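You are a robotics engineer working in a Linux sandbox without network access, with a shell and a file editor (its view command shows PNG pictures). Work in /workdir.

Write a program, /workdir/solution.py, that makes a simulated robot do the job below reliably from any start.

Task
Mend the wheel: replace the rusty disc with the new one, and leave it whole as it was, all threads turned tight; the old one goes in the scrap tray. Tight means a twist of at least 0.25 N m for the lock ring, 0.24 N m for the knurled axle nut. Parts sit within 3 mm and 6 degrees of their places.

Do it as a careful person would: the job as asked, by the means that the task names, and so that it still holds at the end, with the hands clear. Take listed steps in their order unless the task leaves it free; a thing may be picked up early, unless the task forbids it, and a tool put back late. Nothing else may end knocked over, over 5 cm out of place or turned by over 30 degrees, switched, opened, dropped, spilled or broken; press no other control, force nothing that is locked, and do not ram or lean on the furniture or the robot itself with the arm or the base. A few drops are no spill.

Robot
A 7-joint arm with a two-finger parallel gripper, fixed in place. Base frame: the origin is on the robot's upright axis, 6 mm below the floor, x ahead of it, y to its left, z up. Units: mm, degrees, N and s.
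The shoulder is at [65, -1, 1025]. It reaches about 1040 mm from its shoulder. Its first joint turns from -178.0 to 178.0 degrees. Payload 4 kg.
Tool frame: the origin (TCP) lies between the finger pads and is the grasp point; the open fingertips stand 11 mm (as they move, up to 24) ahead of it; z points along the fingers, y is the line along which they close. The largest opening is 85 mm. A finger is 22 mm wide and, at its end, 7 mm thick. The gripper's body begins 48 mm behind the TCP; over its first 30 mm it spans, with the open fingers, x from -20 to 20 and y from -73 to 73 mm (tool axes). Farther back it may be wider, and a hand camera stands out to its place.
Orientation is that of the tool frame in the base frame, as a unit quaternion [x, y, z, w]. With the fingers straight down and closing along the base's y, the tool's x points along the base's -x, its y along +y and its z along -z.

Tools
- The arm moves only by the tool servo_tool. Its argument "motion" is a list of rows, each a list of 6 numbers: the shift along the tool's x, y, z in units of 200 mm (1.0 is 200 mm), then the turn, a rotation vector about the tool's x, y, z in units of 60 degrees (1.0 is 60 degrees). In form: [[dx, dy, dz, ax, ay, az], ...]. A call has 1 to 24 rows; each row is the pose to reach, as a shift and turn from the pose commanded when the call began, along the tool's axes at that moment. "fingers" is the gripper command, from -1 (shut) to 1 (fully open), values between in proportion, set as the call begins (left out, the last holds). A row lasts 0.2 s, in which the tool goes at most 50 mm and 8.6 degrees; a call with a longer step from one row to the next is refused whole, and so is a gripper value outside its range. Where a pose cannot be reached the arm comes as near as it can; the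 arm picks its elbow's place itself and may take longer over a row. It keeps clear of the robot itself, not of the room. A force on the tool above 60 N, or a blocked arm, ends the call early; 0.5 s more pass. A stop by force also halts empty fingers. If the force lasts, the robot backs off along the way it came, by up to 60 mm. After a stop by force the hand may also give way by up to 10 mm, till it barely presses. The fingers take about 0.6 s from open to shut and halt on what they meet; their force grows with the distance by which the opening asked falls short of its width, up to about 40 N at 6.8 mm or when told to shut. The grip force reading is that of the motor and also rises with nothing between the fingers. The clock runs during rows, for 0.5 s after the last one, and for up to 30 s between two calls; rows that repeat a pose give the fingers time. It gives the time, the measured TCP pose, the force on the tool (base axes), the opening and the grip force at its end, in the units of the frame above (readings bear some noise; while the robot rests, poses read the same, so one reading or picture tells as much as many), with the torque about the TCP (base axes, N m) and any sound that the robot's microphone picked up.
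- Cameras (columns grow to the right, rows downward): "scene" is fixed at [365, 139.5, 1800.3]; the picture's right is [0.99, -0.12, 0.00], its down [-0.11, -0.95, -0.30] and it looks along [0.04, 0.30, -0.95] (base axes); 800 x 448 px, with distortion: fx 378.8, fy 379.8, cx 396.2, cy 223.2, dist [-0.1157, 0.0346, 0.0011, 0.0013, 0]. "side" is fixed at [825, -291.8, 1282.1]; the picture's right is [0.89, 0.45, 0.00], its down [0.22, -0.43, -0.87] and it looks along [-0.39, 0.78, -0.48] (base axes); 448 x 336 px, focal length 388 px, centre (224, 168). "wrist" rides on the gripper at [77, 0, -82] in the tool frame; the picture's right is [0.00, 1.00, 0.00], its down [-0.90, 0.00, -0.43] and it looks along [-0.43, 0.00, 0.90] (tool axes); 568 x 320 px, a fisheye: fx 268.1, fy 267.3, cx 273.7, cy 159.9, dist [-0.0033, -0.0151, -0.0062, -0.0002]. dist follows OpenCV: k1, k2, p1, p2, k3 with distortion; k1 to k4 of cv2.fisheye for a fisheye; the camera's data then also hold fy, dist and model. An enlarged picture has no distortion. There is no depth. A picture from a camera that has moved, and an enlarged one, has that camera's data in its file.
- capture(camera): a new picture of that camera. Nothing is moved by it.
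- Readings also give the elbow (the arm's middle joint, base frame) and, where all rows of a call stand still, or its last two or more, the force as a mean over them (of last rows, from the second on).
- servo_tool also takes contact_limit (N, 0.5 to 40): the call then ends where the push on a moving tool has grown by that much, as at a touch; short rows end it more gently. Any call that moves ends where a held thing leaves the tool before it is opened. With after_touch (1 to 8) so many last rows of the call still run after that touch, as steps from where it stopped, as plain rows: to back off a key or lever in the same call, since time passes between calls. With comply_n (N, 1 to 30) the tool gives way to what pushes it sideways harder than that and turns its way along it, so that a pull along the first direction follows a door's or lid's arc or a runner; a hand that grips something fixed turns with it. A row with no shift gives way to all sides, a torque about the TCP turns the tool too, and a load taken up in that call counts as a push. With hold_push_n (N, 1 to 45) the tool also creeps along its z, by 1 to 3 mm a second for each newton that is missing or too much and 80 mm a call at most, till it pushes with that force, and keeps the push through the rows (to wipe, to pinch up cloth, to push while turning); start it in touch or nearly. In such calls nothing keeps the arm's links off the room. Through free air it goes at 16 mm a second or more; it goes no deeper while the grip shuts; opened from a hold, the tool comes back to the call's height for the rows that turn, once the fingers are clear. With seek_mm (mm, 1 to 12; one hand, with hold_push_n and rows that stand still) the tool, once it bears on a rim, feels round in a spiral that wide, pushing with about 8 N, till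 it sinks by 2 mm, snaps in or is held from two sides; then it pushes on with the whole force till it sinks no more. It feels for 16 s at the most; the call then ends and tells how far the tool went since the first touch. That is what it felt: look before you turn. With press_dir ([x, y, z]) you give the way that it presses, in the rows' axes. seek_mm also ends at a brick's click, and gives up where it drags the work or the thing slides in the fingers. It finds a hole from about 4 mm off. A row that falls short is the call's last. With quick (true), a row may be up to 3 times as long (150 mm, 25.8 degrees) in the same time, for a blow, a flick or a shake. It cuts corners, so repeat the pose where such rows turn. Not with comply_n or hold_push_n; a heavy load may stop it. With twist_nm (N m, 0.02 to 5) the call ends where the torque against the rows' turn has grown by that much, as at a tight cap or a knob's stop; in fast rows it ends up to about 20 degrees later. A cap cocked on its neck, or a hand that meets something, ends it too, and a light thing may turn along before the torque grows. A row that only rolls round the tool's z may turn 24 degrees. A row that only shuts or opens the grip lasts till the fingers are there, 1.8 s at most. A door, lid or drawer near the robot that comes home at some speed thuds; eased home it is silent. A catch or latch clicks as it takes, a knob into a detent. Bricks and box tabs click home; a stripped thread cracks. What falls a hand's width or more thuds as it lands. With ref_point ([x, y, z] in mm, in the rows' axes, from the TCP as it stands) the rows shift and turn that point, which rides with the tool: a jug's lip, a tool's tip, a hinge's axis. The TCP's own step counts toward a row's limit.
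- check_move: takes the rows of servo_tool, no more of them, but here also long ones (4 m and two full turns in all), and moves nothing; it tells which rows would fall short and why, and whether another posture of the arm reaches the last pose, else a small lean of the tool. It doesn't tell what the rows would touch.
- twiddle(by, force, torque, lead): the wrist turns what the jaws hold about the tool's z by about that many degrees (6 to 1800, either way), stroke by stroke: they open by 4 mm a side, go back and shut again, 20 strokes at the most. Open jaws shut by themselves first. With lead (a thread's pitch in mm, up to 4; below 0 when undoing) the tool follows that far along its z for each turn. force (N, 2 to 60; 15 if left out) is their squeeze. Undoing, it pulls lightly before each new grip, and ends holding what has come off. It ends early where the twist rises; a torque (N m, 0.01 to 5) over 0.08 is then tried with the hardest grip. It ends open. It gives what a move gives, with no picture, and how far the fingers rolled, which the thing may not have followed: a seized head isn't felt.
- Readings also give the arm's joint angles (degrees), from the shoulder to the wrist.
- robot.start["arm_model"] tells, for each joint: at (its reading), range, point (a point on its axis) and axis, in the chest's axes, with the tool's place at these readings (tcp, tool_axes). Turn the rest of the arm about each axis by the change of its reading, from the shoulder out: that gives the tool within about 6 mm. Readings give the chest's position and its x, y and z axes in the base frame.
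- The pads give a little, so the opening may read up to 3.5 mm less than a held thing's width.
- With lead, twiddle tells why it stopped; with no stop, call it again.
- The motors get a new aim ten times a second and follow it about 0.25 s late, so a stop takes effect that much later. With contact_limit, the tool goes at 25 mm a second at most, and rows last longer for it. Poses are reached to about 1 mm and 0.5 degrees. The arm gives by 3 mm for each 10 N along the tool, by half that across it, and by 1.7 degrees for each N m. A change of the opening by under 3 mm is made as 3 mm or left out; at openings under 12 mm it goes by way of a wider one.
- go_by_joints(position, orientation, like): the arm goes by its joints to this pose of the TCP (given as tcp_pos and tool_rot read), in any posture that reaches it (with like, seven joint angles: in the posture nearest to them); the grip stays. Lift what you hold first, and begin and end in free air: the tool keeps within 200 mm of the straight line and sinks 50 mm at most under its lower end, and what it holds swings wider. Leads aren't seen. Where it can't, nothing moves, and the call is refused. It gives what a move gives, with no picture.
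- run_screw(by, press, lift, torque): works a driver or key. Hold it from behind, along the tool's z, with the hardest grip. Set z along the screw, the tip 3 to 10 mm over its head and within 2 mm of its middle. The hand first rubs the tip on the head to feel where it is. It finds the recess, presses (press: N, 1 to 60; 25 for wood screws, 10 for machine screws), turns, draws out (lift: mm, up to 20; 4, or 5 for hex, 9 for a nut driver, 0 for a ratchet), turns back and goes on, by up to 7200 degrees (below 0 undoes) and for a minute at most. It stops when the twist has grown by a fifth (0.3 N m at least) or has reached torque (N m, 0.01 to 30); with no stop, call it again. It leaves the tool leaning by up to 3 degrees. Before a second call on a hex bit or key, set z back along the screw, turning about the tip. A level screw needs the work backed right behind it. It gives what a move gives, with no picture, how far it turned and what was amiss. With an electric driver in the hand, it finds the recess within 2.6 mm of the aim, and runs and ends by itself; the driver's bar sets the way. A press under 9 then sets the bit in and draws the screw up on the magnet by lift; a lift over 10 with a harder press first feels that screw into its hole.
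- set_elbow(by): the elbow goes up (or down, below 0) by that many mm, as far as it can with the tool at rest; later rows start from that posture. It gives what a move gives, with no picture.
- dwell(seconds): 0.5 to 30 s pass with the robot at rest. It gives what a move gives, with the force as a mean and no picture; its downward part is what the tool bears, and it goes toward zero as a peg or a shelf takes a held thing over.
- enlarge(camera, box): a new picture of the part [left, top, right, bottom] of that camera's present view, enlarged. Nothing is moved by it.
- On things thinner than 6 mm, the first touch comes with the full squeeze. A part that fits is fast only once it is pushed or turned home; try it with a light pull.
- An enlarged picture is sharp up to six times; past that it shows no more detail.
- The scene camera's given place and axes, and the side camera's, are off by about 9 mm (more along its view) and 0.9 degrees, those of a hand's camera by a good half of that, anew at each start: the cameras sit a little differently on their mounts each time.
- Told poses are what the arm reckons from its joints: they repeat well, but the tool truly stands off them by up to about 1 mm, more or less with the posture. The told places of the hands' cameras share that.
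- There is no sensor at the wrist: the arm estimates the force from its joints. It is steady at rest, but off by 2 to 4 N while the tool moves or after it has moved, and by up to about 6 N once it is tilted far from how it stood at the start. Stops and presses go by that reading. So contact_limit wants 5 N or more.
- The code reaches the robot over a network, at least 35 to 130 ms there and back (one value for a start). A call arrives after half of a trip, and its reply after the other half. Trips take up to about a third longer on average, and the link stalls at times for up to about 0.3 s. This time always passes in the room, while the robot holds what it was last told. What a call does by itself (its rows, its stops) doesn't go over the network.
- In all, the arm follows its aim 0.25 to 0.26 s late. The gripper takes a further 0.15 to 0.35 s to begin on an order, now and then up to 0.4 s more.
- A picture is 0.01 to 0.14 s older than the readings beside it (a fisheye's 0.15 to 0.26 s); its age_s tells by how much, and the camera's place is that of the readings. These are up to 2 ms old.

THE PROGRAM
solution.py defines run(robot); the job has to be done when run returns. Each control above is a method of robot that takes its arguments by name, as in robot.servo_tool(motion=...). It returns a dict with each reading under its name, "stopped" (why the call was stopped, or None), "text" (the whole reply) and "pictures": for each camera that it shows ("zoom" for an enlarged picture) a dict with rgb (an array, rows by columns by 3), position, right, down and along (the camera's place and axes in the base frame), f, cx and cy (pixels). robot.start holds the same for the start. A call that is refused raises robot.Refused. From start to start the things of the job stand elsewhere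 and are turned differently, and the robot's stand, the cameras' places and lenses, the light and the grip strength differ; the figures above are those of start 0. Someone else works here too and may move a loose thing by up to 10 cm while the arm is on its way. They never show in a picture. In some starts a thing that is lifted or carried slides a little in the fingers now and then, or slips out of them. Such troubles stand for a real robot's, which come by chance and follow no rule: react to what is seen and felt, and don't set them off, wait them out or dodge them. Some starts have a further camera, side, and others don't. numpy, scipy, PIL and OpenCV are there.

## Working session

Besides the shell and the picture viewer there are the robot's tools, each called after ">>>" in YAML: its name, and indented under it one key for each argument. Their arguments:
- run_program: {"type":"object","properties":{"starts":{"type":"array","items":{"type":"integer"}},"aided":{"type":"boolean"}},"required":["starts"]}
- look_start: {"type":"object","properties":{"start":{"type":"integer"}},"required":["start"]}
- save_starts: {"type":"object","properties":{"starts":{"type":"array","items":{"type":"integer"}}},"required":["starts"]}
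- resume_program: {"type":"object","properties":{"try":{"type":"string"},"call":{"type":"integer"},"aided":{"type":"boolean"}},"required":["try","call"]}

Start 0 reads:
time: 0.0
tcp_pos: [91.5, 365.5, 1096.8]
tool_rot: [-0.001, 1.0, 0.001, 0.001]
wrist_force: [0.0, -0.8, -0.5]
wrist_torque: [0.12, 0.0, 0.02]
grip_width: 85.3
grip_force: 0.1
joint angles: [83.5, 7.4, -1.6, 89.1, 0.3, 83.4, 94.9]
elbow: [71.0, 52.9, 1442.1]
chest position: [0.0, 0.0, 1024.8]
chest axes: [[1.0, 0.0003, 0.0], [-0.0003, 1.0, 0.0], [0.0, 0.0, 1.0]]
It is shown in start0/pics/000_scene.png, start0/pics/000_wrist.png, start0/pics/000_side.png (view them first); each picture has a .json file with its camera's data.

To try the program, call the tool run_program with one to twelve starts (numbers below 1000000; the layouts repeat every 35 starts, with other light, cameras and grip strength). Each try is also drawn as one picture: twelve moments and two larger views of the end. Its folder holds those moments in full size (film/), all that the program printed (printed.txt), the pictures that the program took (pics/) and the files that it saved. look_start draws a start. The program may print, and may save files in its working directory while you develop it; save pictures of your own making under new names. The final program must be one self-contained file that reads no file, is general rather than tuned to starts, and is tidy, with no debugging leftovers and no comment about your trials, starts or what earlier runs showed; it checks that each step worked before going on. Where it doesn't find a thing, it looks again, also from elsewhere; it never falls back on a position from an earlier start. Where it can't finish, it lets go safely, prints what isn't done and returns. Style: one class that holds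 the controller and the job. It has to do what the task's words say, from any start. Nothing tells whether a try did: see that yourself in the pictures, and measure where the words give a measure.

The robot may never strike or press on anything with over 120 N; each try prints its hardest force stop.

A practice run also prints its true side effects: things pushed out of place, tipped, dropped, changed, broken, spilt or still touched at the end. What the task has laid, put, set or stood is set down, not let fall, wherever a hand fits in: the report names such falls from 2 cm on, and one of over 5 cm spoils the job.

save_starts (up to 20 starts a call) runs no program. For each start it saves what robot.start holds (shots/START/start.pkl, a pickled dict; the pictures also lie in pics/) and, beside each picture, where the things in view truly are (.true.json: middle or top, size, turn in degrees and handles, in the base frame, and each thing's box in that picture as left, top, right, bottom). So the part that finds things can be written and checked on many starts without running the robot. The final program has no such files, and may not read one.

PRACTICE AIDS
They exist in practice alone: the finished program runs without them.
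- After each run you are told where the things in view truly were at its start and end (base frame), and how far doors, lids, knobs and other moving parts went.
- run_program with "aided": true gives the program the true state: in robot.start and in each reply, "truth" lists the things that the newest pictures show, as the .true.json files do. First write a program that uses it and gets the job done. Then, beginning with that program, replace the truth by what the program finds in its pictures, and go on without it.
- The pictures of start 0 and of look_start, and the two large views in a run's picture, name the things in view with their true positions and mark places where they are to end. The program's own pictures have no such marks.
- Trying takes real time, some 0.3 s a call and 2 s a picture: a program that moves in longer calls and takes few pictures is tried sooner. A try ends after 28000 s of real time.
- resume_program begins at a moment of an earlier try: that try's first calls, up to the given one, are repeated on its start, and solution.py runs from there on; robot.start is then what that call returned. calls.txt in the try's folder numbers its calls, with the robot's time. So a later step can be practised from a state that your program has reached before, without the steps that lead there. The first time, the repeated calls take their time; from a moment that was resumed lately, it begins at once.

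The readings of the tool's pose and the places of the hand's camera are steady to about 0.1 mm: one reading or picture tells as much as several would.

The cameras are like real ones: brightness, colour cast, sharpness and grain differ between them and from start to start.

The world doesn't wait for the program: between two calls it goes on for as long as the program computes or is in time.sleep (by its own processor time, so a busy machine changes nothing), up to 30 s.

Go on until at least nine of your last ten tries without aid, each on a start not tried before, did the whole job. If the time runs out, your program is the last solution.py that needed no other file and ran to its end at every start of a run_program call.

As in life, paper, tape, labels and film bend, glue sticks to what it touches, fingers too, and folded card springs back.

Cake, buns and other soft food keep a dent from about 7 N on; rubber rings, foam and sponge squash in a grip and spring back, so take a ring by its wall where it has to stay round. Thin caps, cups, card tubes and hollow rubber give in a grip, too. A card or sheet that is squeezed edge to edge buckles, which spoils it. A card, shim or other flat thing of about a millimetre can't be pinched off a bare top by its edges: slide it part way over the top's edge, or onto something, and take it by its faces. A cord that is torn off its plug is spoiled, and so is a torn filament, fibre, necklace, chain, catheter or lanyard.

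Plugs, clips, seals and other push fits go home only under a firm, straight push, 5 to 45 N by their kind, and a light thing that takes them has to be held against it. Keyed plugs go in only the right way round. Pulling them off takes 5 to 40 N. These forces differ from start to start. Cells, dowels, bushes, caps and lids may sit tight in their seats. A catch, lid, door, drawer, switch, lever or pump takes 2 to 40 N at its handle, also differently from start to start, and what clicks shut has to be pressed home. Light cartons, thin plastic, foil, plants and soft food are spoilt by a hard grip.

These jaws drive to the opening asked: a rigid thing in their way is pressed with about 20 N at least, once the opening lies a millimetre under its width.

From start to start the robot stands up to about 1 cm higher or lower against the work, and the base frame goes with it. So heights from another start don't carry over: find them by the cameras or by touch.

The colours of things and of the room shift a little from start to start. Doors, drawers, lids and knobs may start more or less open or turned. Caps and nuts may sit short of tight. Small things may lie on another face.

```bash
cd /workdir; ls -laR . | head -50; cat start0/pics/*.json; nproc; free -g; python3 -V; pip list 2>/dev/null
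```

```text
.:
total 16
drwxr-xr-x  4 agent agent 4096 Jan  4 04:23 .
drwxr-xr-x 22 root  root  4096 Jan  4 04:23 ..
drwxr-xr-x  2 agent agent 4096 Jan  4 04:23 pics
drwxr-xr-x  3 agent agent 4096 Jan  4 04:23 start0

./pics:
total 8
drwxr-xr-x 2 agent agent 4096 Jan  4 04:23 .
drwxr-xr-x 4 agent agent 4096 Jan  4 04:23 ..

./start0:
total 12
drwxr-xr-x 3 agent agent 4096 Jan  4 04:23 .
drwxr-xr-x 4 agent agent 4096 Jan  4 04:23 ..
drwxr-xr-x 2 agent agent 4096 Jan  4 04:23 pics

./start0/pics:
total 1108
drwxr-xr-x 2 agent agent   4096 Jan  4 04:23 .
drwxr-xr-x 3 agent agent   4096 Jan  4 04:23 ..
-rw-r--r-- 1 agent agent    272 Jan  1  1970 000_scene.json
-rw-r--r-- 1 agent agent 568178 Jan  1  1970 000_scene.png
-rw-r--r-- 1 agent agent    194 Jan  1  1970 000_side.json
-rw-r--r-- 1 agent agent 262403 Jan  1  1970 000_side.png
-rw-r--r-- 1 agent agent    270 Jan  1  1970 000_wrist.json
-rw-r--r-- 1 agent agent 276376 Jan  1  1970 000_wrist.png
{"position": [365.0, 139.5, 1800.3], "right": [0.993, -0.1182, 0.0], "down": [-0.1128, -0.9475, -0.2991], "along": [0.0354, 0.297, -0.9542], "f": 378.8, "cx": 396.2, "cy": 223.2, "fy": 379.8, "dist": [-0.1157, 0.0346, 0.0011, 0.0013, 0], "model": "radial", "age_s": 0.074}{"position": [825.0, -291.8, 1282.1], "right": [0.8945, 0.4471, 0.0], "down": [0.2168, -0.4338, -0.8745], "along": [-0.391, 0.7822, -0.485], "f": 388.4, "cx": 224.0, "cy": 168.0, "age_s": 0.071}{"position": [14.9, 365.6, 1177.6], "right": [-0.0025, 1.0, 0.0007], "down": [0.9025, 0.002, 0.4308], "along": [0.4308, 0.0017, -0.9025], "f": 268.1, "cx": 273.7, "cy": 159.9, "fy": 267.3, "dist": [-0.0033, -0.0151, -0.0062, -0.0002], "model": "fisheye", "age_s": 0.183}2
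               total        used        free      shared  buff/cache   available
Mem:               3           0           3           0           0           3
Swap:              0           0           0
Python 3.13.15
```

View /workdir/start0/pics/000_scene.png

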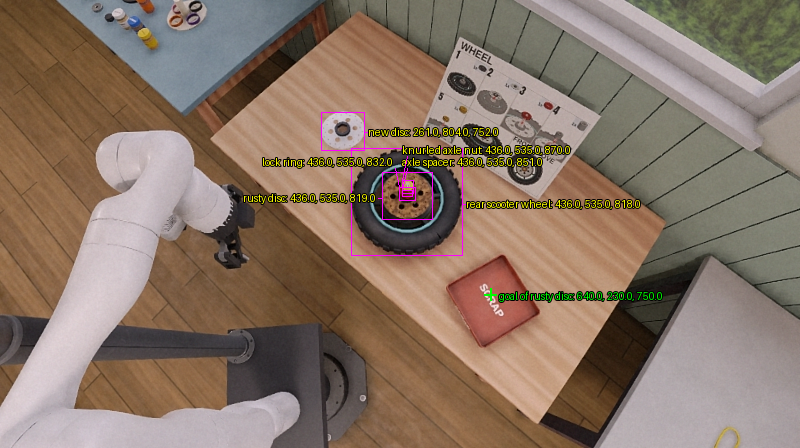

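View /workdir/start0/pics/000_wrist.png

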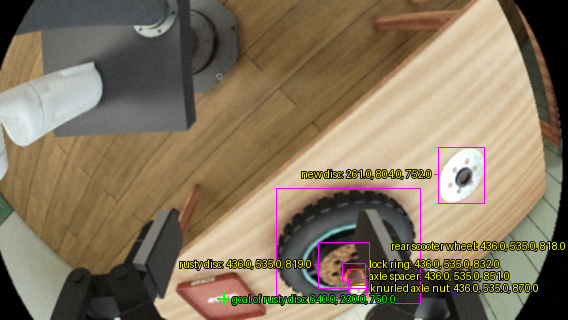

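View /workdir/start0/pics/000_side.png

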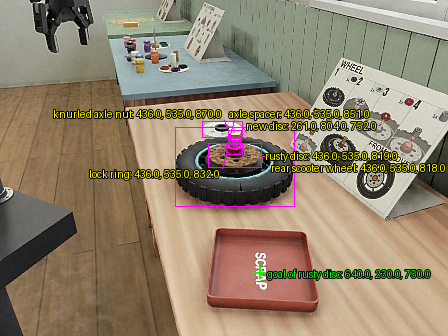

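>>> save_starts:
  starts: [0,1,2,3,4,5,6,7,8,9,10,11,12,13,14,15,16,17,18,19]

```text
shots/0: start.pkl, pics/000_scene.true.json, pics/000_wrist.true.json, pics/000_side.true.json
shots/1: start.pkl, pics/000_scene.true.json, pics/000_wrist.true.json, pics/000_side.true.json
shots/2: start.pkl, pics/000_scene.true.json, pics/000_wrist.true.json, pics/000_side.true.json
shots/3: start.pkl, pics/000_scene.true.json, pics/000_wrist.true.json, pics/000_side.true.json
shots/4: start.pkl, pics/000_scene.true.json, pics/000_wrist.true.json, pics/000_side.true.json
shots/5: start.pkl, pics/000_scene.true.json, pics/000_wrist.true.json, pics/000_side.true.json
shots/6: start.pkl, pics/000_scene.true.json, pics/000_wrist.true.json, pics/000_side.true.json
shots/7: start.pkl, pics/000_scene.true.json, pics/000_wrist.true.json, pics/000_side.true.json
shots/8: start.pkl, pics/000_scene.true.json, pics/000_wrist.true.json, pics/000_side.true.json
shots/9: start.pkl, pics/000_scene.true.json, pics/000_wrist.true.json, pics/000_side.true.json
shots/10: start.pkl, pics/000_scene.true.json, pics/000_wrist.true.json, pics/000_side.true.json
shots/11: start.pkl, pics/000_scene.true.json, pics/000_wrist.true.json, pics/000_side.true.json
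shots/12: start.pkl, pics/000_scene.true.json, pics/000_wrist.true.json, pics/000_side.true.json
shots/13: start.pkl, pics/000_scene.true.json, pics/000_wrist.true.json, pics/000_side.true.json
shots/14: start.pkl, pics/000_scene.true.json, pics/000_wrist.true.json, pics/000_side.true.json
shots/15: start.pkl, pics/000_scene.true.json, pics/000_wrist.true.json, pics/000_side.true.json
shots/16: start.pkl, pics/000_scene.true.json, pics/000_wrist.true.json, pics/000_side.true.json
shots/17: start.pkl, pics/000_scene.true.json, pics/000_wrist.true.json, pics/000_side.true.json
shots/18: start.pkl, pics/000_scene.true.json, pics/000_wrist.true.json, pics/000_side.true.json
shots/19: start.pkl, pics/000_scene.true.json, pics/000_wrist.true.json, pics/000_side.true.json
```

```bash
cd /workdir; python3 -c "
import numpy, scipy, PIL, cv2
print(numpy.__version__, scipy.__version__, PIL.__version__, cv2.__version__)
import importlib
for m in ['matplotlib','sklearn','torch','skimage','numba']:
    try:
        importlib.import_module(m); print(m,'ok')
    except Exception as e: print(m,'no')
"; which gcc g++
```

```text
2.3.5 1.16.1 12.3.0 4.12.0
matplotlib no
sklearn no
torch no
skimage no
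numba nowhich: no gcc in (/usr/local/sbin:/usr/local/bin:/usr/sbin:/usr/bin:/sbin:/bin)
which: no g++ in (/usr/local/sbin:/usr/local/bin:/usr/sbin:/usr/bin:/sbin:/bin)
```

>>> save_starts:
  starts: [20,21,22,23,24,25,26,27,28,29,30,31,32,33,34,35,36,37,38,39]

```text
shots/20: start.pkl, pics/000_scene.true.json, pics/000_wrist.true.json, pics/000_side.true.json
shots/21: start.pkl, pics/000_scene.true.json, pics/000_wrist.true.json, pics/000_side.true.json
shots/22: start.pkl, pics/000_scene.true.json, pics/000_wrist.true.json, pics/000_side.true.json
shots/23: start.pkl, pics/000_scene.true.json, pics/000_wrist.true.json, pics/000_side.true.json
shots/24: start.pkl, pics/000_scene.true.json, pics/000_wrist.true.json, pics/000_side.true.json
shots/25: start.pkl, pics/000_scene.true.json, pics/000_wrist.true.json, pics/000_side.true.json
shots/26: start.pkl, pics/000_scene.true.json, pics/000_wrist.true.json, pics/000_side.true.json
shots/27: start.pkl, pics/000_scene.true.json, pics/000_wrist.true.json, pics/000_side.true.json
shots/28: start.pkl, pics/000_scene.true.json, pics/000_wrist.true.json, pics/000_side.true.json
shots/29: start.pkl, pics/000_scene.true.json, pics/000_wrist.true.json, pics/000_side.true.json
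shots/30: start.pkl, pics/000_scene.true.json, pics/000_wrist.true.json, pics/000_side.true.json
shots/31: start.pkl, pics/000_scene.true.json, pics/000_wrist.true.json, pics/000_side.true.json
shots/32: start.pkl, pics/000_scene.true.json, pics/000_wrist.true.json, pics/000_side.true.json
shots/33: start.pkl, pics/000_scene.true.json, pics/000_wrist.true.json, pics/000_side.true.json
shots/34: start.pkl, pics/000_scene.true.json, pics/000_wrist.true.json, pics/000_side.true.json
shots/35: start.pkl, pics/000_scene.true.json, pics/000_wrist.true.json, pics/000_side.true.json
shots/36: start.pkl, pics/000_scene.true.json, pics/000_wrist.true.json, pics/000_side.true.json
shots/37: start.pkl, pics/000_scene.true.json, pics/000_wrist.true.json, pics/000_side.true.json
shots/38: start.pkl, pics/000_scene.true.json, pics/000_wrist.true.json, pics/000_side.true.json
shots/39: start.pkl, pics/000_scene.true.json, pics/000_wrist.true.json, pics/000_side.true.json
```

```bash
cd /workdir; ls -R shots/0; cat shots/0/pics/000_scene.true.json; echo; python3 -c "
import pickle
s=pickle.load(open('shots/0/start.pkl','rb'))
for k,v in s.items():
    if k=='pictures':
        for c,p in v.items():
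            print(c,{a:(b.shape if a=='rgb' else b) for a,b in p.items()})
    else: print(k,v)
"
```

```text
shots/0:
pics
start.pkl

shots/0/pics:
000_scene.json
000_scene.png
000_scene.true.json
000_side.json
000_side.png
000_side.true.json
000_wrist.json
000_wrist.png
000_wrist.true.json
{"time_s": 0.0, "things": [{"name": "rear scooter wheel", "centre": [436.0, 535.0, 818.0], "size": [312.0, 312.0, 143.0], "yaw": -58.0, "tilt": 0, "foot_top_z": [746.0, 889.0], "box": [351, 148, 462, 255]}, {"name": "new disc", "centre": [261.0, 804.0, 752.0], "size": [135.0, 135.0, 12.0], "yaw": 123.0, "tilt": 0, "foot_top_z": [746.0, 758.0], "box": [321, 112, 364, 150]}, {"name": "axle spacer", "centre": [436.0, 535.0, 851.0], "size": [29.0, 29.0, 24.0], "yaw": -58.0, "tilt": 0, "foot_top_z": [839.0, 863.0], "box": [402, 190, 412, 196]}, {"name": "lock ring", "centre": [436.0, 535.0, 832.0], "size": [41.0, 41.0, 12.0], "yaw": 171.0, "tilt": 0, "foot_top_z": [826.0, 838.0], "box": [399, 187, 415, 200]}, {"name": "knurled axle nut", "centre": [436.0, 535.0, 870.0], "size": [31.0, 31.0, 13.0], "yaw": 46.0, "tilt": 0, "foot_top_z": [864.0, 877.0], "box": [402, 180, 413, 193]}, {"name": "rusty disc", "centre": [436.0, 535.0, 819.0], "size": [135.0, 135.0, 12.0], "yaw": -58.0, "tilt": 0, "foot_top_z": [813.0, 825.0], "box": [382, 172, 432, 219]}, {"name": "scrap tray", "top": [640.0, 230.0, 750.0], "size": [180.0, 180.0], "yaw": -67.0}]}
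stopped None
text time: 0.0
tcp_pos: [91.5, 365.5, 1096.8]
tool_rot: [-0.001, 1.0, 0.001, 0.001]
wrist_force: [0.0, -0.8, -0.5]
wrist_torque: [0.12, 0.0, 0.02]
grip_width: 85.3
grip_force: 0.1
joint angles: [83.5, 7.4, -1.6, 89.1, 0.3, 83.4, 94.9]
elbow: [71.0, 52.9, 1442.1]
chest position: [0.0, 0.0, 1024.8]
chest axes: [[1.0, 0.0003, 0.0], [-0.0003, 1.0, 0.0], [0.0, 0.0, 1.0]]
time 0.0
tcp_pos [91.5, 365.5, 1096.8]
tool_rot [-0.001, 1.0, 0.001, 0.001]
wrist_force [0.0, -0.8, -0.5]
wrist_torque [0.12, 0.0, 0.02]
grip_width 85.3
grip_force 0.1
joint angles [83.5, 7.4, -1.6, 89.1, 0.3, 83.4, 94.9]
elbow [71.0, 52.9, 1442.1]
chest position [0.0, 0.0, 1024.8]
chest axes [[1.0, 0.0003, 0.0], [-0.0003, 1.0, 0.0], [0.0, 0.0, 1.0]]
scene {'position': array([ 365. ,  139.5, 1800.3]), 'right': array([ 0.993 , -0.1182,  0.    ]), 'down': array([-0.1128, -0.9475, -0.2991]), 'along': array([ 0.0354,  0.297 , -0.9542]), 'f': 378.8, 'cx': 396.2, 'cy': 223.2, 'fy': 379.8, 'dist': array([-0.1157,  0.0346,  0.0011,  0.0013,  0.    ]), 'model': 'radial', 'age_s': 0.074, 'rgb': (448, 800, 3)}
wrist {'position': array([  14.9,  365.6, 1177.6]), 'right': array([-2.5e-03,  1.0e+00,  7.0e-04]), 'down': array([0.9025, 0.002 , 0.4308]), 'along': array([ 0.4308,  0.0017, -0.9025]), 'f': 268.1, 'cx': 273.7, 'cy': 159.9, 'fy': 267.3, 'dist': array([-0.0033, -0.0151, -0.0062, -0.0002]), 'model': 'fisheye', 'age_s': 0.183, 'rgb': (320, 568, 3)}
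side {'position': array([ 825. , -291.8, 1282.1]), 'right': array([0.8945, 0.4471, 0.    ]), 'down': array([ 0.2168, -0.4338, -0.8745]), 'along': array([-0.391 ,  0.7822, -0.485 ]), 'f': 388.4, 'cx': 224.0, 'cy': 168.0, 'age_s': 0.071, 'rgb': (336, 448, 3)}
arm_model {'at': [83.52, 7.43, -1.61, 89.11, 0.26, 83.38, 94.92], 'range': [[-175.0, 175.0], [-126.0, 126.0], [-175.0, 175.0], [2.0, 145.0], [-175.0, 175.0], [-117.0, 117.0], [-175.0, 175.0]], 'point': [[60.0, 0.0, -128.4], [65.3, -0.6, 0.0], [74.7, 25.7, 208.6], [71.5, 53.3, 417.3], [82.7, 260.1, 393.6], [91.4, 365.0, 381.5], [91.4, 365.3, 214.0]], 'axis': [[0.0, 0.0, 1.0], [-0.9936, 0.1128, 0.0], [-0.0146, -0.1285, -0.9916], [-0.9964, 0.0851, 0.0036], [-0.0842, -0.9899, 0.1138], [-0.9964, 0.0846, -0.0008], [-0.001, -0.0014, 1.0]], 'slides': [False, False, False, False, False, False, False], 'tcp': [91.5, 365.5, 72.0], 'tool_axes': [[-1.0, -0.0012, -0.001], [-0.0012, 1.0, 0.0014], [0.001, 0.0014, -1.0]]}
```

```bash
cd /workdir; cat > ov.py <<'E'
import pickle,json,numpy as np,cv2
ims=[]
for i in range(40):
    s=pickle.load(open(f'shots/{i}/start.pkl','rb'))
    t=json.load(open(f'shots/{i}/pics/000_scene.true.json'))['things']
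    print(i,list(s['pictures']),s['tcp_pos'],s['tool_rot'],s['joint angles'],s['pictures']['scene']['position'],s['chest position'])
    for th in t:
        print('    ',th['name'],th.get('centre',th.get('top')),th['size'],th['yaw'],th.get('tilt'),th.get('foot_top_z'))
    im=s['pictures']['scene']['rgb'][:,:,::-1].copy()
    cv2.putText(im,str(i),(10,30),0,1,(0,255,255),2)
    ims.append(im)
for k in range(0,36,6):
    cv2.imwrite(f'pics/ov{k//6}.png',np.vstack([np.hstack(ims[k+2*j:k+2*j+2]) for j in range(3)]))
E
python3 ov.py | head -150
```

```text
0 ['scene', 'wrist', 'side'] [91.5, 365.5, 1096.8] [-0.001, 1.0, 0.001, 0.001] [83.5, 7.4, -1.6, 89.1, 0.3, 83.4, 94.9] [ 365.   139.5 1800.3] [0.0, 0.0, 1024.8]
     rear scooter wheel [436.0, 535.0, 818.0] [312.0, 312.0, 143.0] -58.0 0 [746.0, 889.0]
     new disc [261.0, 804.0, 752.0] [135.0, 135.0, 12.0] 123.0 0 [746.0, 758.0]
     axle spacer [436.0, 535.0, 851.0] [29.0, 29.0, 24.0] -58.0 0 [839.0, 863.0]
     lock ring [436.0, 535.0, 832.0] [41.0, 41.0, 12.0] 171.0 0 [826.0, 838.0]
     knurled axle nut [436.0, 535.0, 870.0] [31.0, 31.0, 13.0] 46.0 0 [864.0, 877.0]
     rusty disc [436.0, 535.0, 819.0] [135.0, 135.0, 12.0] -58.0 0 [813.0, 825.0]
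     scrap tray [640.0, 230.0, 750.0] [180.0, 180.0] -67.0 None None
1 ['scene', 'wrist', 'side'] [98.7, 362.7, 1120.7] [-0.001, 1.0, -0.001, 0.0] [83.8, 7.0, 0.1, 85.3, 0.0, 87.9, 96.4] [ 146.6  405.6 1826.5] [-0.0, -0.1, 1025.0]
     rear scooter wheel [392.0, 536.0, 818.0] [312.0, 312.0, 143.0] -29.0 0 [746.0, 889.0]
     new disc [175.0, 795.0, 753.0] [135.0, 135.0, 12.0] -161.0 0 [747.0, 759.0]
     axle spacer [392.0, 536.0, 851.0] [29.0, 29.0, 24.0] -29.0 0 [839.0, 863.0]
     lock ring [392.0, 536.0, 832.0] [41.0, 41.0, 12.0] -176.0 0 [826.0, 838.0]
     knurled axle nut [392.0, 536.0, 870.0] [31.0, 31.0, 13.0] -29.0 0 [863.0, 876.0]
     rusty disc [392.0, 536.0, 819.0] [135.0, 135.0, 12.0] -29.0 0 [813.0, 825.0]
     scrap tray [654.0, 295.0, 750.0] [180.0, 180.0] -33.0 None None
2 ['scene', 'wrist', 'side'] [2.8, 426.2, 1042.0] [0.0, 1.0, 0.0, 0.0] [92.3, 17.6, -7.1, 86.4, 2.2, 76.2, 80.4] [ 315.7  244.6 1864.9] [0.1, -0.1, 1024.7]
     rear scooter wheel [468.0, 485.0, 804.0] [312.0, 312.0, 143.0] -54.0 0 [733.0, 876.0]
     new disc [220.0, 653.0, 739.0] [135.0, 135.0, 12.0] -10.0 0 [733.0, 745.0]
     axle spacer [468.0, 485.0, 838.0] [29.0, 29.0, 24.0] -54.0 0 [826.0, 850.0]
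     lock ring [468.0, 485.0, 818.0] [41.0, 41.0, 12.0] -54.0 0 [812.0, 824.0]
     knurled axle nut [468.0, 485.0, 857.0] [31.0, 31.0, 13.0] 71.0 0 [850.0, 863.0]
     rusty disc [468.0, 485.0, 806.0] [135.0, 135.0, 12.0] -54.0 0 [800.0, 812.0]
     scrap tray [781.0, 201.0, 737.0] [180.0, 180.0] -42.0 None None
3 ['scene', 'wrist', 'side'] [454.8, 65.7, 1072.4] [0.0, 1.0, -0.001, 0.0] [-35.7, 25.0, -68.0, 85.9, 23.2, 84.7, 147.4] [  60.3  221.8 2115.6] [-0.0, -0.1, 1024.7]
     rear scooter wheel [557.0, 264.0, 818.0] [312.0, 312.0, 143.0] -67.0 0 [746.0, 889.0]
     new disc [444.0, 592.0, 752.0] [135.0, 135.0, 12.0] 63.0 0 [746.0, 758.0]
     axle spacer [557.0, 264.0, 851.0] [29.0, 29.0, 24.0] -67.0 0 [839.0, 863.0]
     lock ring [557.0, 264.0, 831.0] [41.0, 41.0, 12.0] -67.0 0 [825.0, 837.0]
     knurled axle nut [557.0, 264.0, 870.0] [31.0, 31.0, 13.0] -67.0 0 [863.0, 876.0]
     rusty disc [557.0, 264.0, 819.0] [135.0, 135.0, 12.0] -67.0 0 [813.0, 825.0]
     scrap tray [607.0, -57.0, 750.0] [180.0, 180.0] -58.0 None None
     scrap tray [607.0, -57.0, 760.0] [190.0, 190.0, 28.0] -58.0 0 [746.0, 774.0]
4 ['scene', 'wrist', 'side'] [400.0, 146.0, 1111.6] [0.0, 1.0, 0.0, 0.0] [-8.4, 10.6, -38.6, 85.1, 6.7, 86.6, 149.8] [ 252.4  287.9 1808. ] [-0.1, 0.0, 1024.8]
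     rear scooter wheel [495.0, 353.0, 814.0] [312.0, 312.0, 143.0] -35.0 0 [742.0, 885.0]
     new disc [227.0, 513.0, 749.0] [135.0, 135.0, 12.0] -126.0 0 [743.0, 755.0]
     axle spacer [495.0, 353.0, 847.0] [29.0, 29.0, 24.0] -35.0 0 [835.0, 859.0]
     lock ring [495.0, 353.0, 828.0] [41.0, 41.0, 12.0] 47.0 0 [822.0, 834.0]
     knurled axle nut [495.0, 353.0, 869.0] [31.0, 31.0, 13.0] -79.0 0 [862.0, 875.0]
     rusty disc [495.0, 353.0, 815.0] [135.0, 135.0, 12.0] -35.0 0 [809.0, 821.0]
     scrap tray [705.0, 72.0, 746.0] [180.0, 180.0] -54.0 None None
5 ['scene', 'wrist', 'side'] [143.1, 433.2, 1042.9] [0.0, 1.0, 0.001, 0.0] [78.2, 18.7, -1.1, 84.4, 0.3, 76.9, 100.8] [ 234.5  353.6 1819. ] [-0.0, -0.0, 1024.6]
     rear scooter wheel [418.0, 476.0, 815.0] [312.0, 312.0, 143.0] -46.0 0 [744.0, 887.0]
     new disc [182.0, 632.0, 750.0] [135.0, 135.0, 12.0] -126.0 0 [744.0, 756.0]
     axle spacer [418.0, 476.0, 849.0] [29.0, 29.0, 24.0] -46.0 0 [837.0, 861.0]
     lock ring [418.0, 476.0, 829.0] [41.0, 41.0, 12.0] -46.0 0 [823.0, 835.0]
     knurled axle nut [418.0, 476.0, 869.0] [31.0, 31.0, 13.0] -3.0 0 [862.0, 875.0]
     rusty disc [418.0, 476.0, 817.0] [135.0, 135.0, 12.0] -46.0 0 [811.0, 823.0]
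     scrap tray [663.0, 327.0, 748.0] [180.0, 180.0] -39.0 None None
6 ['scene', 'wrist', 'side'] [325.1, -300.2, 1084.5] [-0.001, 1.0, 0.0, 0.0] [-48.0, 12.2, 0.9, 85.5, -0.1, 82.4, -131.0] [   5.3  -48.1 2153.9] [-0.0, 0.1, 1024.6]
     rear scooter wheel [359.0, -468.0, 816.0] [312.0, 312.0, 143.0] -125.0 0 [745.0, 888.0]
     new disc [683.0, -250.0, 751.0] [135.0, 135.0, 12.0] 35.0 0 [745.0, 757.0]
     axle spacer [359.0, -468.0, 850.0] [29.0, 29.0, 24.0] -125.0 0 [838.0, 862.0]
     lock ring [359.0, -468.0, 830.0] [41.0, 41.0, 12.0] -125.0 0 [824.0, 836.0]
     knurled axle nut [359.0, -468.0, 871.0] [31.0, 31.0, 13.0] -152.0 0 [864.0, 877.0]
     rusty disc [359.0, -468.0, 818.0] [135.0, 135.0, 12.0] -125.0 0 [812.0, 824.0]
     scrap tray [146.0, -749.0, 749.0] [180.0, 180.0] -100.0 None None
7 ['scene', 'wrist', 'side'] [468.5, 270.9, 1053.3] [0.001, 1.0, 0.001, 0.0] [23.6, 26.2, -16.2, 72.4, 7.1, 82.3, 140.7] [ 486.1  524.2 1855.5] [-0.0, 0.0, 1024.8]
     rear scooter wheel [424.0, 406.0, 808.0] [312.0, 312.0, 143.0] -47.0 0 [736.0, 879.0]
     new disc [202.0, 636.0, 742.0] [135.0, 135.0, 12.0] 85.0 0 [736.0, 748.0]
     axle spacer [424.0, 406.0, 841.0] [29.0, 29.0, 24.0] -47.0 0 [829.0, 853.0]
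     lock ring [424.0, 406.0, 821.0] [41.0, 41.0, 12.0] -47.0 0 [815.0, 827.0]
     knurled axle nut [424.0, 406.0, 861.0] [31.0, 31.0, 13.0] 32.0 0 [855.0, 868.0]
     rusty disc [424.0, 406.0, 809.0] [135.0, 135.0, 12.0] -47.0 0 [803.0, 815.0]
     scrap tray [733.0, 219.0, 740.0] [180.0, 180.0] -37.0 None None
     scrap tray [733.0, 219.0, 750.0] [190.0, 190.0, 28.0] -37.0 0 [736.0, 764.0]
     leaflet [690.0, 594.0, 869.0] [420.0, 193.0, 265.0] -38.0 0 [736.0, 1002.0]
8 ['scene', 'wrist', 'side'] [329.9, 180.4, 1141.8] [-0.001, 1.0, 0.0, 0.0] [23.7, 1.7, -10.2, 87.3, 0.3, 91.0, 146.2] [ 615.8   77.9 1793.4] [0.1, -0.1, 1024.8]
     rear scooter wheel [506.0, 482.0, 820.0] [312.0, 312.0, 143.0] -27.0 0 [749.0, 892.0]
     new disc [210.0, 646.0, 755.0] [135.0, 135.0, 12.0] 49.0 0 [749.0, 761.0]
     axle spacer [506.0, 482.0, 854.0] [29.0, 29.0, 24.0] -27.0 0 [842.0, 866.0]
     lock ring [506.0, 482.0, 834.0] [41.0, 41.0, 12.0] -27.0 0 [828.0, 840.0]
     knurled axle nut [506.0, 482.0, 875.0] [31.0, 31.0, 13.0] 114.0 0 [868.0, 881.0]
     rusty disc [506.0, 482.0, 822.0] [135.0, 135.0, 12.0] -27.0 0 [816.0, 828.0]
     scrap tray [724.0, 232.0, 753.0] [180.0, 180.0] -20.0 None None
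9 ['scene', 'wrist', 'side'] [214.1, 406.9, 1036.8] [0.0, 1.0, 0.0, 0.0] [69.1, 18.1, 0.0, 86.4, 0.0, 75.5, 110.9] [ 445.3  109.3 1845.4] [0.0, -0.0, 1024.9]
     rear scooter wheel [500.0, 396.0, 813.0] [312.0, 312.0, 143.0] -65.0 0 [742.0, 885.0]
     new disc [421.0, 696.0, 748.0] [135.0, 135.0, 12.0] 122.0 0 [742.0, 754.0]
     axle spacer [500.0, 396.0, 847.0] [29.0, 29.0, 24.0] -65.0 0 [835.0, 859.0]
     lock ring [500.0, 396.0, 827.0] [41.0, 41.0, 12.0] -64.0 0 [821.0, 833.0]
     knurled axle nut [500.0, 396.0, 866.0] [31.0, 31.0, 13.0] 161.0 0 [859.0, 872.0]
     rusty disc [500.0, 396.0, 815.0] [135.0, 135.0, 12.0] -65.0 0 [809.0, 821.0]
     scrap tray [782.0, 73.0, 746.0] [180.0, 180.0] -56.0 None None
10 ['scene', 'wrist', 'side'] [410.9, -104.7, 1130.8] [0.0, 1.0, 0.0, 0.001] [11.4, 7.1, 33.1, 84.3, -3.9, 89.7, -158.4] [ 418.8  -69.2 1811.7] [-0.1, 0.1, 1024.7]
     rear scooter wheel [567.0, 287.0, 809.0] [312.0, 312.0, 143.0] -74.0 0 [738.0, 881.0]
     new disc [435.0, 555.0, 744.0] [135.0, 135.0, 12.0] 129.0 0 [738.0, 750.0]
     axle spacer [567.0, 287.0, 843.0] [29.0, 29.0, 24.0] -74.0 0 [831.0, 855.0]
     lock ring [567.0, 287.0, 823.0] [41.0, 41.0, 12.0] -74.0 0 [817.0, 829.0]
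     knurled axle nut [567.0, 287.0, 862.0] [31.0, 31.0, 13.0] -94.0 0 [856.0, 869.0]
     rusty disc [567.0, 287.0, 811.0] [135.0, 135.0, 12.0] -74.0 0 [805.0, 817.0]
     scrap tray [760.0, -36.0, 742.0] [180.0, 180.0] -73.0 None None
11 ['scene', 'wrist', 'side'] [458.0, 43.7, 1110.1] [0.0, 1.0, 0.001, 0.001] [-42.0, 33.6, -86.8, 79.7, 33.7, 96.7, 140.3] [ 554.5  578.  1843.3] [-0.0, 0.0, 1024.6]
     rear scooter wheel [427.0, 445.0, 804.0] [312.0, 312.0, 143.0] -61.0 0 [732.0, 875.0]
     new disc [217.0, 688.0, 738.0] [135.0, 135.0, 12.0] 98.0 0 [732.0, 744.0]
     axle spacer [427.0, 445.0, 837.0] [29.0, 29.0, 24.0] -61.0 0 [825.0, 849.0]
     lock ring [427.0, 445.0, 817.0] [41.0, 41.0, 12.0] -61.0 0 [811.0, 823.0]
     knurled axle nut [427.0, 445.0, 856.0] [31.0, 31.0, 13.0] 122.0 0 [850.0, 863.0]
     rusty disc [427.0, 445.0, 805.0] [135.0, 135.0, 12.0] -61.0 0 [799.0, 811.0]
     scrap tray [678.0, 195.0, 736.0] [180.0, 180.0] -75.0 None None
12 ['scene', 'wrist', 'side'] [446.0, 137.4, 1040.2] [0.0, 1.0, 0.0, 0.0] [-13.9, 20.5, -46.8, 89.4, 15.2, 76.7, 145.4] [ 244.5  370.1 1807.3] [-0.1, -0.0, 1024.9]
     rear scooter wheel [402.0, 522.0, 814.0] [312.0, 312.0, 143.0] -30.0 0 [743.0, 886.0]
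     new disc [185.0, 701.0, 749.0] [135.0, 135.0, 12.0] -149.0 0 [743.0, 755.0]
     axle spacer [402.0, 522.0, 848.0] [29.0, 29.0, 24.0] -30.0 0 [836.0, 860.0]
     lock ring [402.0, 522.0, 828.0] [41.0, 41.0, 12.0] -179.0 0 [822.0, 834.0]
     knurled axle nut [402.0, 522.0, 869.0] [31.0, 31.0, 13.0] -160.0 0 [862.0, 875.0]
     rusty disc [402.0, 522.0, 816.0] [135.0, 135.0, 12.0] -30.0 0 [810.0, 822.0]
     scrap tray [667.0, 347.0, 747.0] [180.0, 180.0] -27.0 None None
     scrap tray [667.0, 347.0, 757.0] [190.0, 190.0, 28.0] -27.0 0 [743.0, 771.0]
13 ['scene', 'wrist', 'side'] [472.2, 268.9, 1079.9] [0.0, 1.0, 0.0, 0.0] [21.3, 26.5, -20.2, 67.4, 8.9, 87.5, 140.1] [ 399.7 -108.5 2136.1] [0.0, -0.1, 1024.8]
     rear scooter wheel [576.0, 373.0, 810.0] [312.0, 312.0, 143.0] -42.0 0 [739.0, 882.0]
     new disc [271.0, 636.0, 745.0] [135.0, 135.0, 12.0] 98.0 0 [739.0, 751.0]
     axle spacer [576.0, 373.0, 844.0] [29.0, 29.0, 24.0] -42.0 0 [832.0, 856.0]
     lock ring [576.0, 373.0, 824.0] [41.0, 41.0, 12.0] -42.0 0 [818.0, 830.0]
     knurled axle nut [576.0, 373.0, 865.0] [31.0, 31.0, 13.0] -173.0 0 [858.0, 871.0]
     rusty disc [576.0, 373.0, 812.0] [135.0, 135.0, 12.0] -42.0 0 [806.0, 818.0]
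     scrap tray [733.0, 80.0, 743.0] [180.0, 180.0] -66.0 None None
14 ['scene', 'wrist', 'side'] [100.1, 413.8, 1112.2] [-0.001, 1.0, -0.001, -0.001] [83.4, 14.1, -1.1, 78.0, 0.2, 88.0, 95.6] [ 558.4  131.3 1787.8] [-0.0, -0.2, 1024.7]
     rear scooter wheel [529.0, 388.0, 817.0] [312.0, 312.0, 143.0] -48.0 0 [746.0, 889.0]
     new disc [317.0, 596.0, 752.0] [135.0, 135.0, 12.0] 69.0 0 [746.0, 758.0]
     axle spacer [529.0, 388.0, 851.0] [29.0, 29.0, 24.0] -48.0 0 [839.0, 863.0]
     lock ring [529.0, 388.0, 831.0] [41.0, 41.0, 12.0] -48.0 0 [825.0, 837.0]
     knurled axle nut [529.0, 388.0, 871.0] [31.0, 31.0, 13.0] 37.0 0 [864.0, 877.0]
     rusty disc [529.0, 388.0, 819.0] [135.0, 135.0, 12.0] -48.0 0 [813.0, 825.0]
     scrap tray [720.0, 184.0, 750.0] [180.0, 180.0] -50.0 None None
15 ['scene', 'wrist', 'side'] [289.8, 239.7, 1123.5] [-0.001, 1.0, 0.0, 0.0] [44.9, 2.5, -1.1, 89.8, 0.0, 87.7, 134.1] [ 368.7  128.  1855.1] [0.1, -0.0, 1024.8]
     rear scooter wheel [527.0, 323.0, 818.0] [312.0, 312.0, 143.0] -52.0 0 [746.0, 889.0]
     new disc [280.0, 611.0, 752.0] [135.0, 135.0, 12.0] 76.0 0 [746.0, 758.0]
     axle spacer [527.0, 323.0, 851.0] [29.0, 29.0, 24.0] -52.0 0 [839.0, 863.0]
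     lock ring [527.0, 323.0, 832.0] [41.0, 41.0, 12.0] -170.0 0 [826.0, 838.0]
     knurled axle nut [527.0, 323.0, 873.0] [31.0, 31.0, 13.0] -98.0 0 [866.0, 879.0]
     rusty disc [527.0, 323.0, 819.0] [135.0, 135.0, 12.0] -52.0 0 [813.0, 825.0]
     scrap tray [679.0, 4.0, 750.0] [180.0, 180.0] -48.0 None None
16 ['scene', 'wrist', 'side'] [321.8, 280.1, 1076.5] [0.0, 1.0, -0.001, 0.0] [46.9, 10.1, 0.2, 89.7, 0.0, 80.3, 133.3] [ 402.6  173.4 1839.4] [-0.0, 0.0, 1024.7]
     rear scooter wheel [653.0, 197.0, 815.0] [312.0, 312.0, 143.0] -80.0 0 [744.0, 887.0]
     new disc [499.0, 489.0, 750.0] [135.0, 135.0, 12.0] 33.0 0 [744.0, 756.0]
     axle spacer [653.0, 197.0, 849.0] [29.0, 29.0, 24.0] -80.0 0 [837.0, 861.0]
     lock ring [653.0, 197.0, 829.0] [41.0, 41.0, 12.0] -80.0 0 [823.0, 835.0]
     knurled axle nut [653.0, 197.0, 870.0] [31.0, 31.0, 13.0] -159.0 0 [864.0, 877.0]
     rusty disc [653.0, 197.0, 817.0] [135.0, 135.0, 12.0] -80.0 0 [811.0, 823.0]
     scrap tray [700.0, -131.0, 748.0] [180.0, 180.0] -92.0 None None
17 ['scene', 'wrist', 'side'] [280.4, 364.3, 1082.4] [0.0, 1.0, 0.0, 0.0] [57.9, 15.7, -1.1, 81.3, 0.3, 83.0, 121.0] [ 641.2  107.  1843.8] [-0.1, -0.0, 1024.7]
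     rear scooter wheel [562.0, 244.0, 820.0] [312.0, 312.0, 143.0] -59.0 0 [749.0, 892.0]
     new disc [363.0, 502.0, 755.0] [135.0, 135.0, 12.0] -161.0 0 [749.0, 761.0]
     axle spacer [562.0, 244.0, 854.0] [29.0, 29.0, 24.0] -59.0 0 [842.0, 866.0]
     lock ring [562.0, 244.0, 834.0] [41.0, 41.0, 12.0] -59.0 0 [828.0, 840.0]
     knurled axle nut [562.0, 244.0, 872.0] [31.0, 31.0, 13.0] -59.0 0 [866.0, 879.0]
     rusty disc [562.0, 244.0, 822.0] [135.0, 135.0, 12.0] -59.0 0 [816.0, 828.0]
     scrap tray [722.0, -36.0, 753.0] [180.0, 180.0] -80.0 None None
18 ['scene', 'wrist', 'side'] [456.9, 49.0, 1096.0] [-0.001, 1.0, 0.0, 0.0] [-41.5, 35.9, -89.2, 82.1, 36.1, 95.9, 136.9] [ 421.6  166.9 1879.6] [0.1, -0.0, 1024.9]
     rear scooter wheel [471.0, 301.0, 807.0] [312.0, 312.0, 143.0] -85.0 0 [736.0, 879.0]Traceback (most recent call last):
  File "/workdir/ov.py", line 8, in <module>
    print('    ',th['name'],th.get('centre',th.get('top')),th['size'],th['yaw'],th.get('tilt'),th.get('foot_top_z'))
    ~~~~~^^^^^^^^^^^^^^^^^^^^^^^^^^^^^^^^^^^^^^^^^^^^^^^^^^^^^^^^^^^^^^^^^^^^^^^^^^^^^^^^^^^^^^^^^^^^^^^^^^^^^^^^^^^
BrokenPipeError: [Errno 32] Broken pipe
```

```bash
cd /workdir; python3 ov.py > ov.txt; python3 - <<'E'
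import pickle,json,numpy as np
for i in range(40):
    s=pickle.load(open(f'shots/{i}/start.pkl','rb'))
    t={}
    for th in json.load(open(f'shots/{i}/pics/000_scene.true.json'))['things']:
        t.setdefault(th['name'],th)
    def g(n):
        if n not in t: return None
        p=t[n].get('centre',t[n].get('top'))
        return (int(p[0]),int(p[1]),int(np.hypot(p[0],p[1])))
    print(i,len(s['pictures']),'W',g('rear scooter wheel'),t['rear scooter wheel']['yaw'],t['rear scooter wheel']['foot_top_z'],'N',g('new disc'),'T',g('scrap tray'),[n for n in t if n not in ('rear scooter wheel','new disc','scrap tray','axle spacer','lock ring','knurled axle nut','rusty disc')], [t[n]['size'] for n in ('axle spacer','lock ring','knurled axle nut') if n in t][:1], s['pictures']['scene']['rgb'].shape[:2], s['pictures']['wrist']['rgb'].shape[:2],s['pictures']['wrist']['f'])
E
```

```text
0 3 W (436, 535, 690) -58.0 [746.0, 889.0] N (261, 804, 845) T (640, 230, 680) [] [[29.0, 29.0, 24.0]] (448, 800) (320, 568) 268.1
1 3 W (392, 536, 664) -29.0 [746.0, 889.0] N (175, 795, 814) T (654, 295, 717) [] [[29.0, 29.0, 24.0]] (448, 800) (320, 568) 268.1
2 3 W (468, 485, 673) -54.0 [733.0, 876.0] N (220, 653, 689) T (781, 201, 806) [] [[29.0, 29.0, 24.0]] (448, 800) (320, 568) 268.1
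3 3 W (557, 264, 616) -67.0 [746.0, 889.0] N (444, 592, 740) T (607, -57, 609) [] [[29.0, 29.0, 24.0]] (448, 800) (320, 568) 268.1
4 3 W (495, 353, 607) -35.0 [742.0, 885.0] N (227, 513, 560) T (705, 72, 708) [] [[29.0, 29.0, 24.0]] (448, 800) (320, 568) 268.1
5 3 W (418, 476, 633) -46.0 [744.0, 887.0] N (182, 632, 657) T (663, 327, 739) [] [[29.0, 29.0, 24.0]] (448, 800) (320, 568) 268.1
6 3 W (359, -468, 589) -125.0 [745.0, 888.0] N (683, -250, 727) T (146, -749, 763) [] [[29.0, 29.0, 24.0]] (448, 800) (320, 568) 268.1
7 3 W (424, 406, 587) -47.0 [736.0, 879.0] N (202, 636, 667) T (733, 219, 765) ['leaflet'] [[29.0, 29.0, 24.0]] (448, 800) (320, 568) 268.1
8 3 W (506, 482, 698) -27.0 [749.0, 892.0] N (210, 646, 679) T (724, 232, 760) [] [[29.0, 29.0, 24.0]] (448, 800) (320, 568) 268.1
9 3 W (500, 396, 637) -65.0 [742.0, 885.0] N (421, 696, 813) T (782, 73, 785) [] [[29.0, 29.0, 24.0]] (448, 800) (320, 568) 268.1
10 3 W (567, 287, 635) -74.0 [738.0, 881.0] N (435, 555, 705) T (760, -36, 760) [] [[29.0, 29.0, 24.0]] (448, 800) (320, 568) 268.1
11 3 W (427, 445, 616) -61.0 [732.0, 875.0] N (217, 688, 721) T (678, 195, 705) [] [[29.0, 29.0, 24.0]] (448, 800) (320, 568) 268.1
12 3 W (402, 522, 658) -30.0 [743.0, 886.0] N (185, 701, 725) T (667, 347, 751) [] [[29.0, 29.0, 24.0]] (448, 800) (320, 568) 268.1
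13 3 W (576, 373, 686) -42.0 [739.0, 882.0] N (271, 636, 691) T (733, 80, 737) [] [[29.0, 29.0, 24.0]] (448, 800) (320, 568) 268.1
14 3 W (529, 388, 656) -48.0 [746.0, 889.0] N (317, 596, 675) T (720, 184, 743) [] [[29.0, 29.0, 24.0]] (448, 800) (320, 568) 268.1
15 3 W (527, 323, 618) -52.0 [746.0, 889.0] N (280, 611, 672) T (679, 4, 679) [] [[29.0, 29.0, 24.0]] (448, 800) (320, 568) 268.1
16 3 W (653, 197, 682) -80.0 [744.0, 887.0] N (499, 489, 698) T (700, -131, 712) [] [[29.0, 29.0, 24.0]] (448, 800) (320, 568) 268.1
17 3 W (562, 244, 612) -59.0 [749.0, 892.0] N (363, 502, 619) T (722, -36, 722) [] [[29.0, 29.0, 24.0]] (448, 800) (320, 568) 268.1
18 3 W (471, 301, 558) -85.0 [736.0, 879.0] N (266, 646, 698) T (665, -11, 665) [] [[29.0, 29.0, 24.0]] (448, 800) (320, 568) 268.1
19 3 W (518, 347, 623) -38.0 [735.0, 878.0] N (291, 601, 667) T (660, 29, 660) [] [[29.0, 29.0, 24.0]] (448, 800) (320, 568) 268.1
20 3 W (415, 472, 628) -46.0 [746.0, 889.0] N (231, 727, 762) T (677, 246, 720) [] [[29.0, 29.0, 24.0]] (448, 800) (320, 568) 268.1
21 3 W (485, 527, 716) -49.0 [749.0, 892.0] N (177, 634, 658) T (637, 252, 685) [] [[29.0, 29.0, 24.0]] (448, 800) (320, 568) 268.1
22 3 W (383, 434, 578) -50.0 [741.0, 884.0] N (180, 763, 783) T (621, 257, 672) [] [[29.0, 29.0, 24.0]] (448, 800) (320, 568) 268.1
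23 3 W (530, 470, 708) -51.0 [745.0, 888.0] N (285, 634, 695) T (787, 233, 820) [] [[29.0, 29.0, 24.0]] (448, 800) (320, 568) 268.1
24 3 W (467, 407, 619) -37.0 [748.0, 891.0] N (236, 598, 642) T (767, 250, 806) [] [[29.0, 29.0, 24.0]] (448, 800) (320, 568) 268.1
25 3 W (429, 547, 695) -43.0 [739.0, 882.0] N (154, 776, 791) T (675, 381, 775) [] [[29.0, 29.0, 24.0]] (448, 800) (320, 568) 268.1
26 3 W (726, -64, 728) -100.0 [747.0, 890.0] N (890, 260, 927) T (565, -387, 684) [] [[29.0, 29.0, 24.0]] (448, 800) (320, 568) 268.1
27 3 W (525, 467, 702) -57.0 [735.0, 878.0] N (230, 670, 708) T (657, 132, 670) [] [[29.0, 29.0, 24.0]] (448, 800) (320, 568) 268.1
28 3 W (468, 447, 647) -34.0 [748.0, 891.0] N (244, 661, 704) T (699, 241, 739) [] [[29.0, 29.0, 24.0]] (448, 800) (320, 568) 268.1
29 3 W (334, 547, 640) -21.0 [731.0, 874.0] N (-14, 626, 626) T (688, 375, 783) [] [[29.0, 29.0, 24.0]] (448, 800) (320, 568) 268.1
30 3 W (350, 623, 714) -53.0 [735.0, 878.0] N (95, 757, 762) T (642, 430, 772) [] [[29.0, 29.0, 24.0]] (448, 800) (320, 568) 268.1
31 3 W (546, 160, 568) -58.0 [740.0, 883.0] N (362, 519, 632) T (592, -184, 619) [] [[29.0, 29.0, 24.0]] (448, 800) (320, 568) 268.1
32 3 W (600, 290, 666) -70.0 [749.0, 892.0] N (440, 553, 706) T (801, 7, 801) [] [[29.0, 29.0, 24.0]] (448, 800) (320, 568) 268.1
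33 3 W (355, 472, 590) -41.0 [737.0, 880.0] N (135, 734, 746) T (652, 289, 713) [] [[29.0, 29.0, 24.0]] (448, 800) (320, 568) 268.1
34 3 W (337, 623, 708) -35.0 [739.0, 882.0] N (19, 807, 807) T (590, 463, 749) [] [[29.0, 29.0, 24.0]] (448, 800) (320, 568) 268.1
35 3 W (436, 535, 690) -58.0 [746.0, 889.0] N (261, 804, 845) T (640, 230, 680) [] [[29.0, 29.0, 24.0]] (448, 800) (320, 568) 268.1
36 3 W (391, 536, 663) -29.0 [746.0, 889.0] N (175, 795, 814) T (654, 296, 717) [] [[29.0, 29.0, 24.0]] (448, 800) (320, 568) 268.1
37 3 W (468, 485, 673) -54.0 [733.0, 876.0] N (220, 653, 689) T (781, 201, 806) [] [[29.0, 29.0, 24.0]] (448, 800) (320, 568) 268.1
38 3 W (557, 264, 616) -67.0 [746.0, 889.0] N (444, 592, 740) T (607, -57, 609) [] [[29.0, 29.0, 24.0]] (448, 800) (320, 568) 268.1
39 3 W (495, 353, 607) -35.0 [742.0, 885.0] N (227, 513, 560) T (705, 72, 708) [] [[29.0, 29.0, 24.0]] (448, 800) (320, 568) 268.1
```

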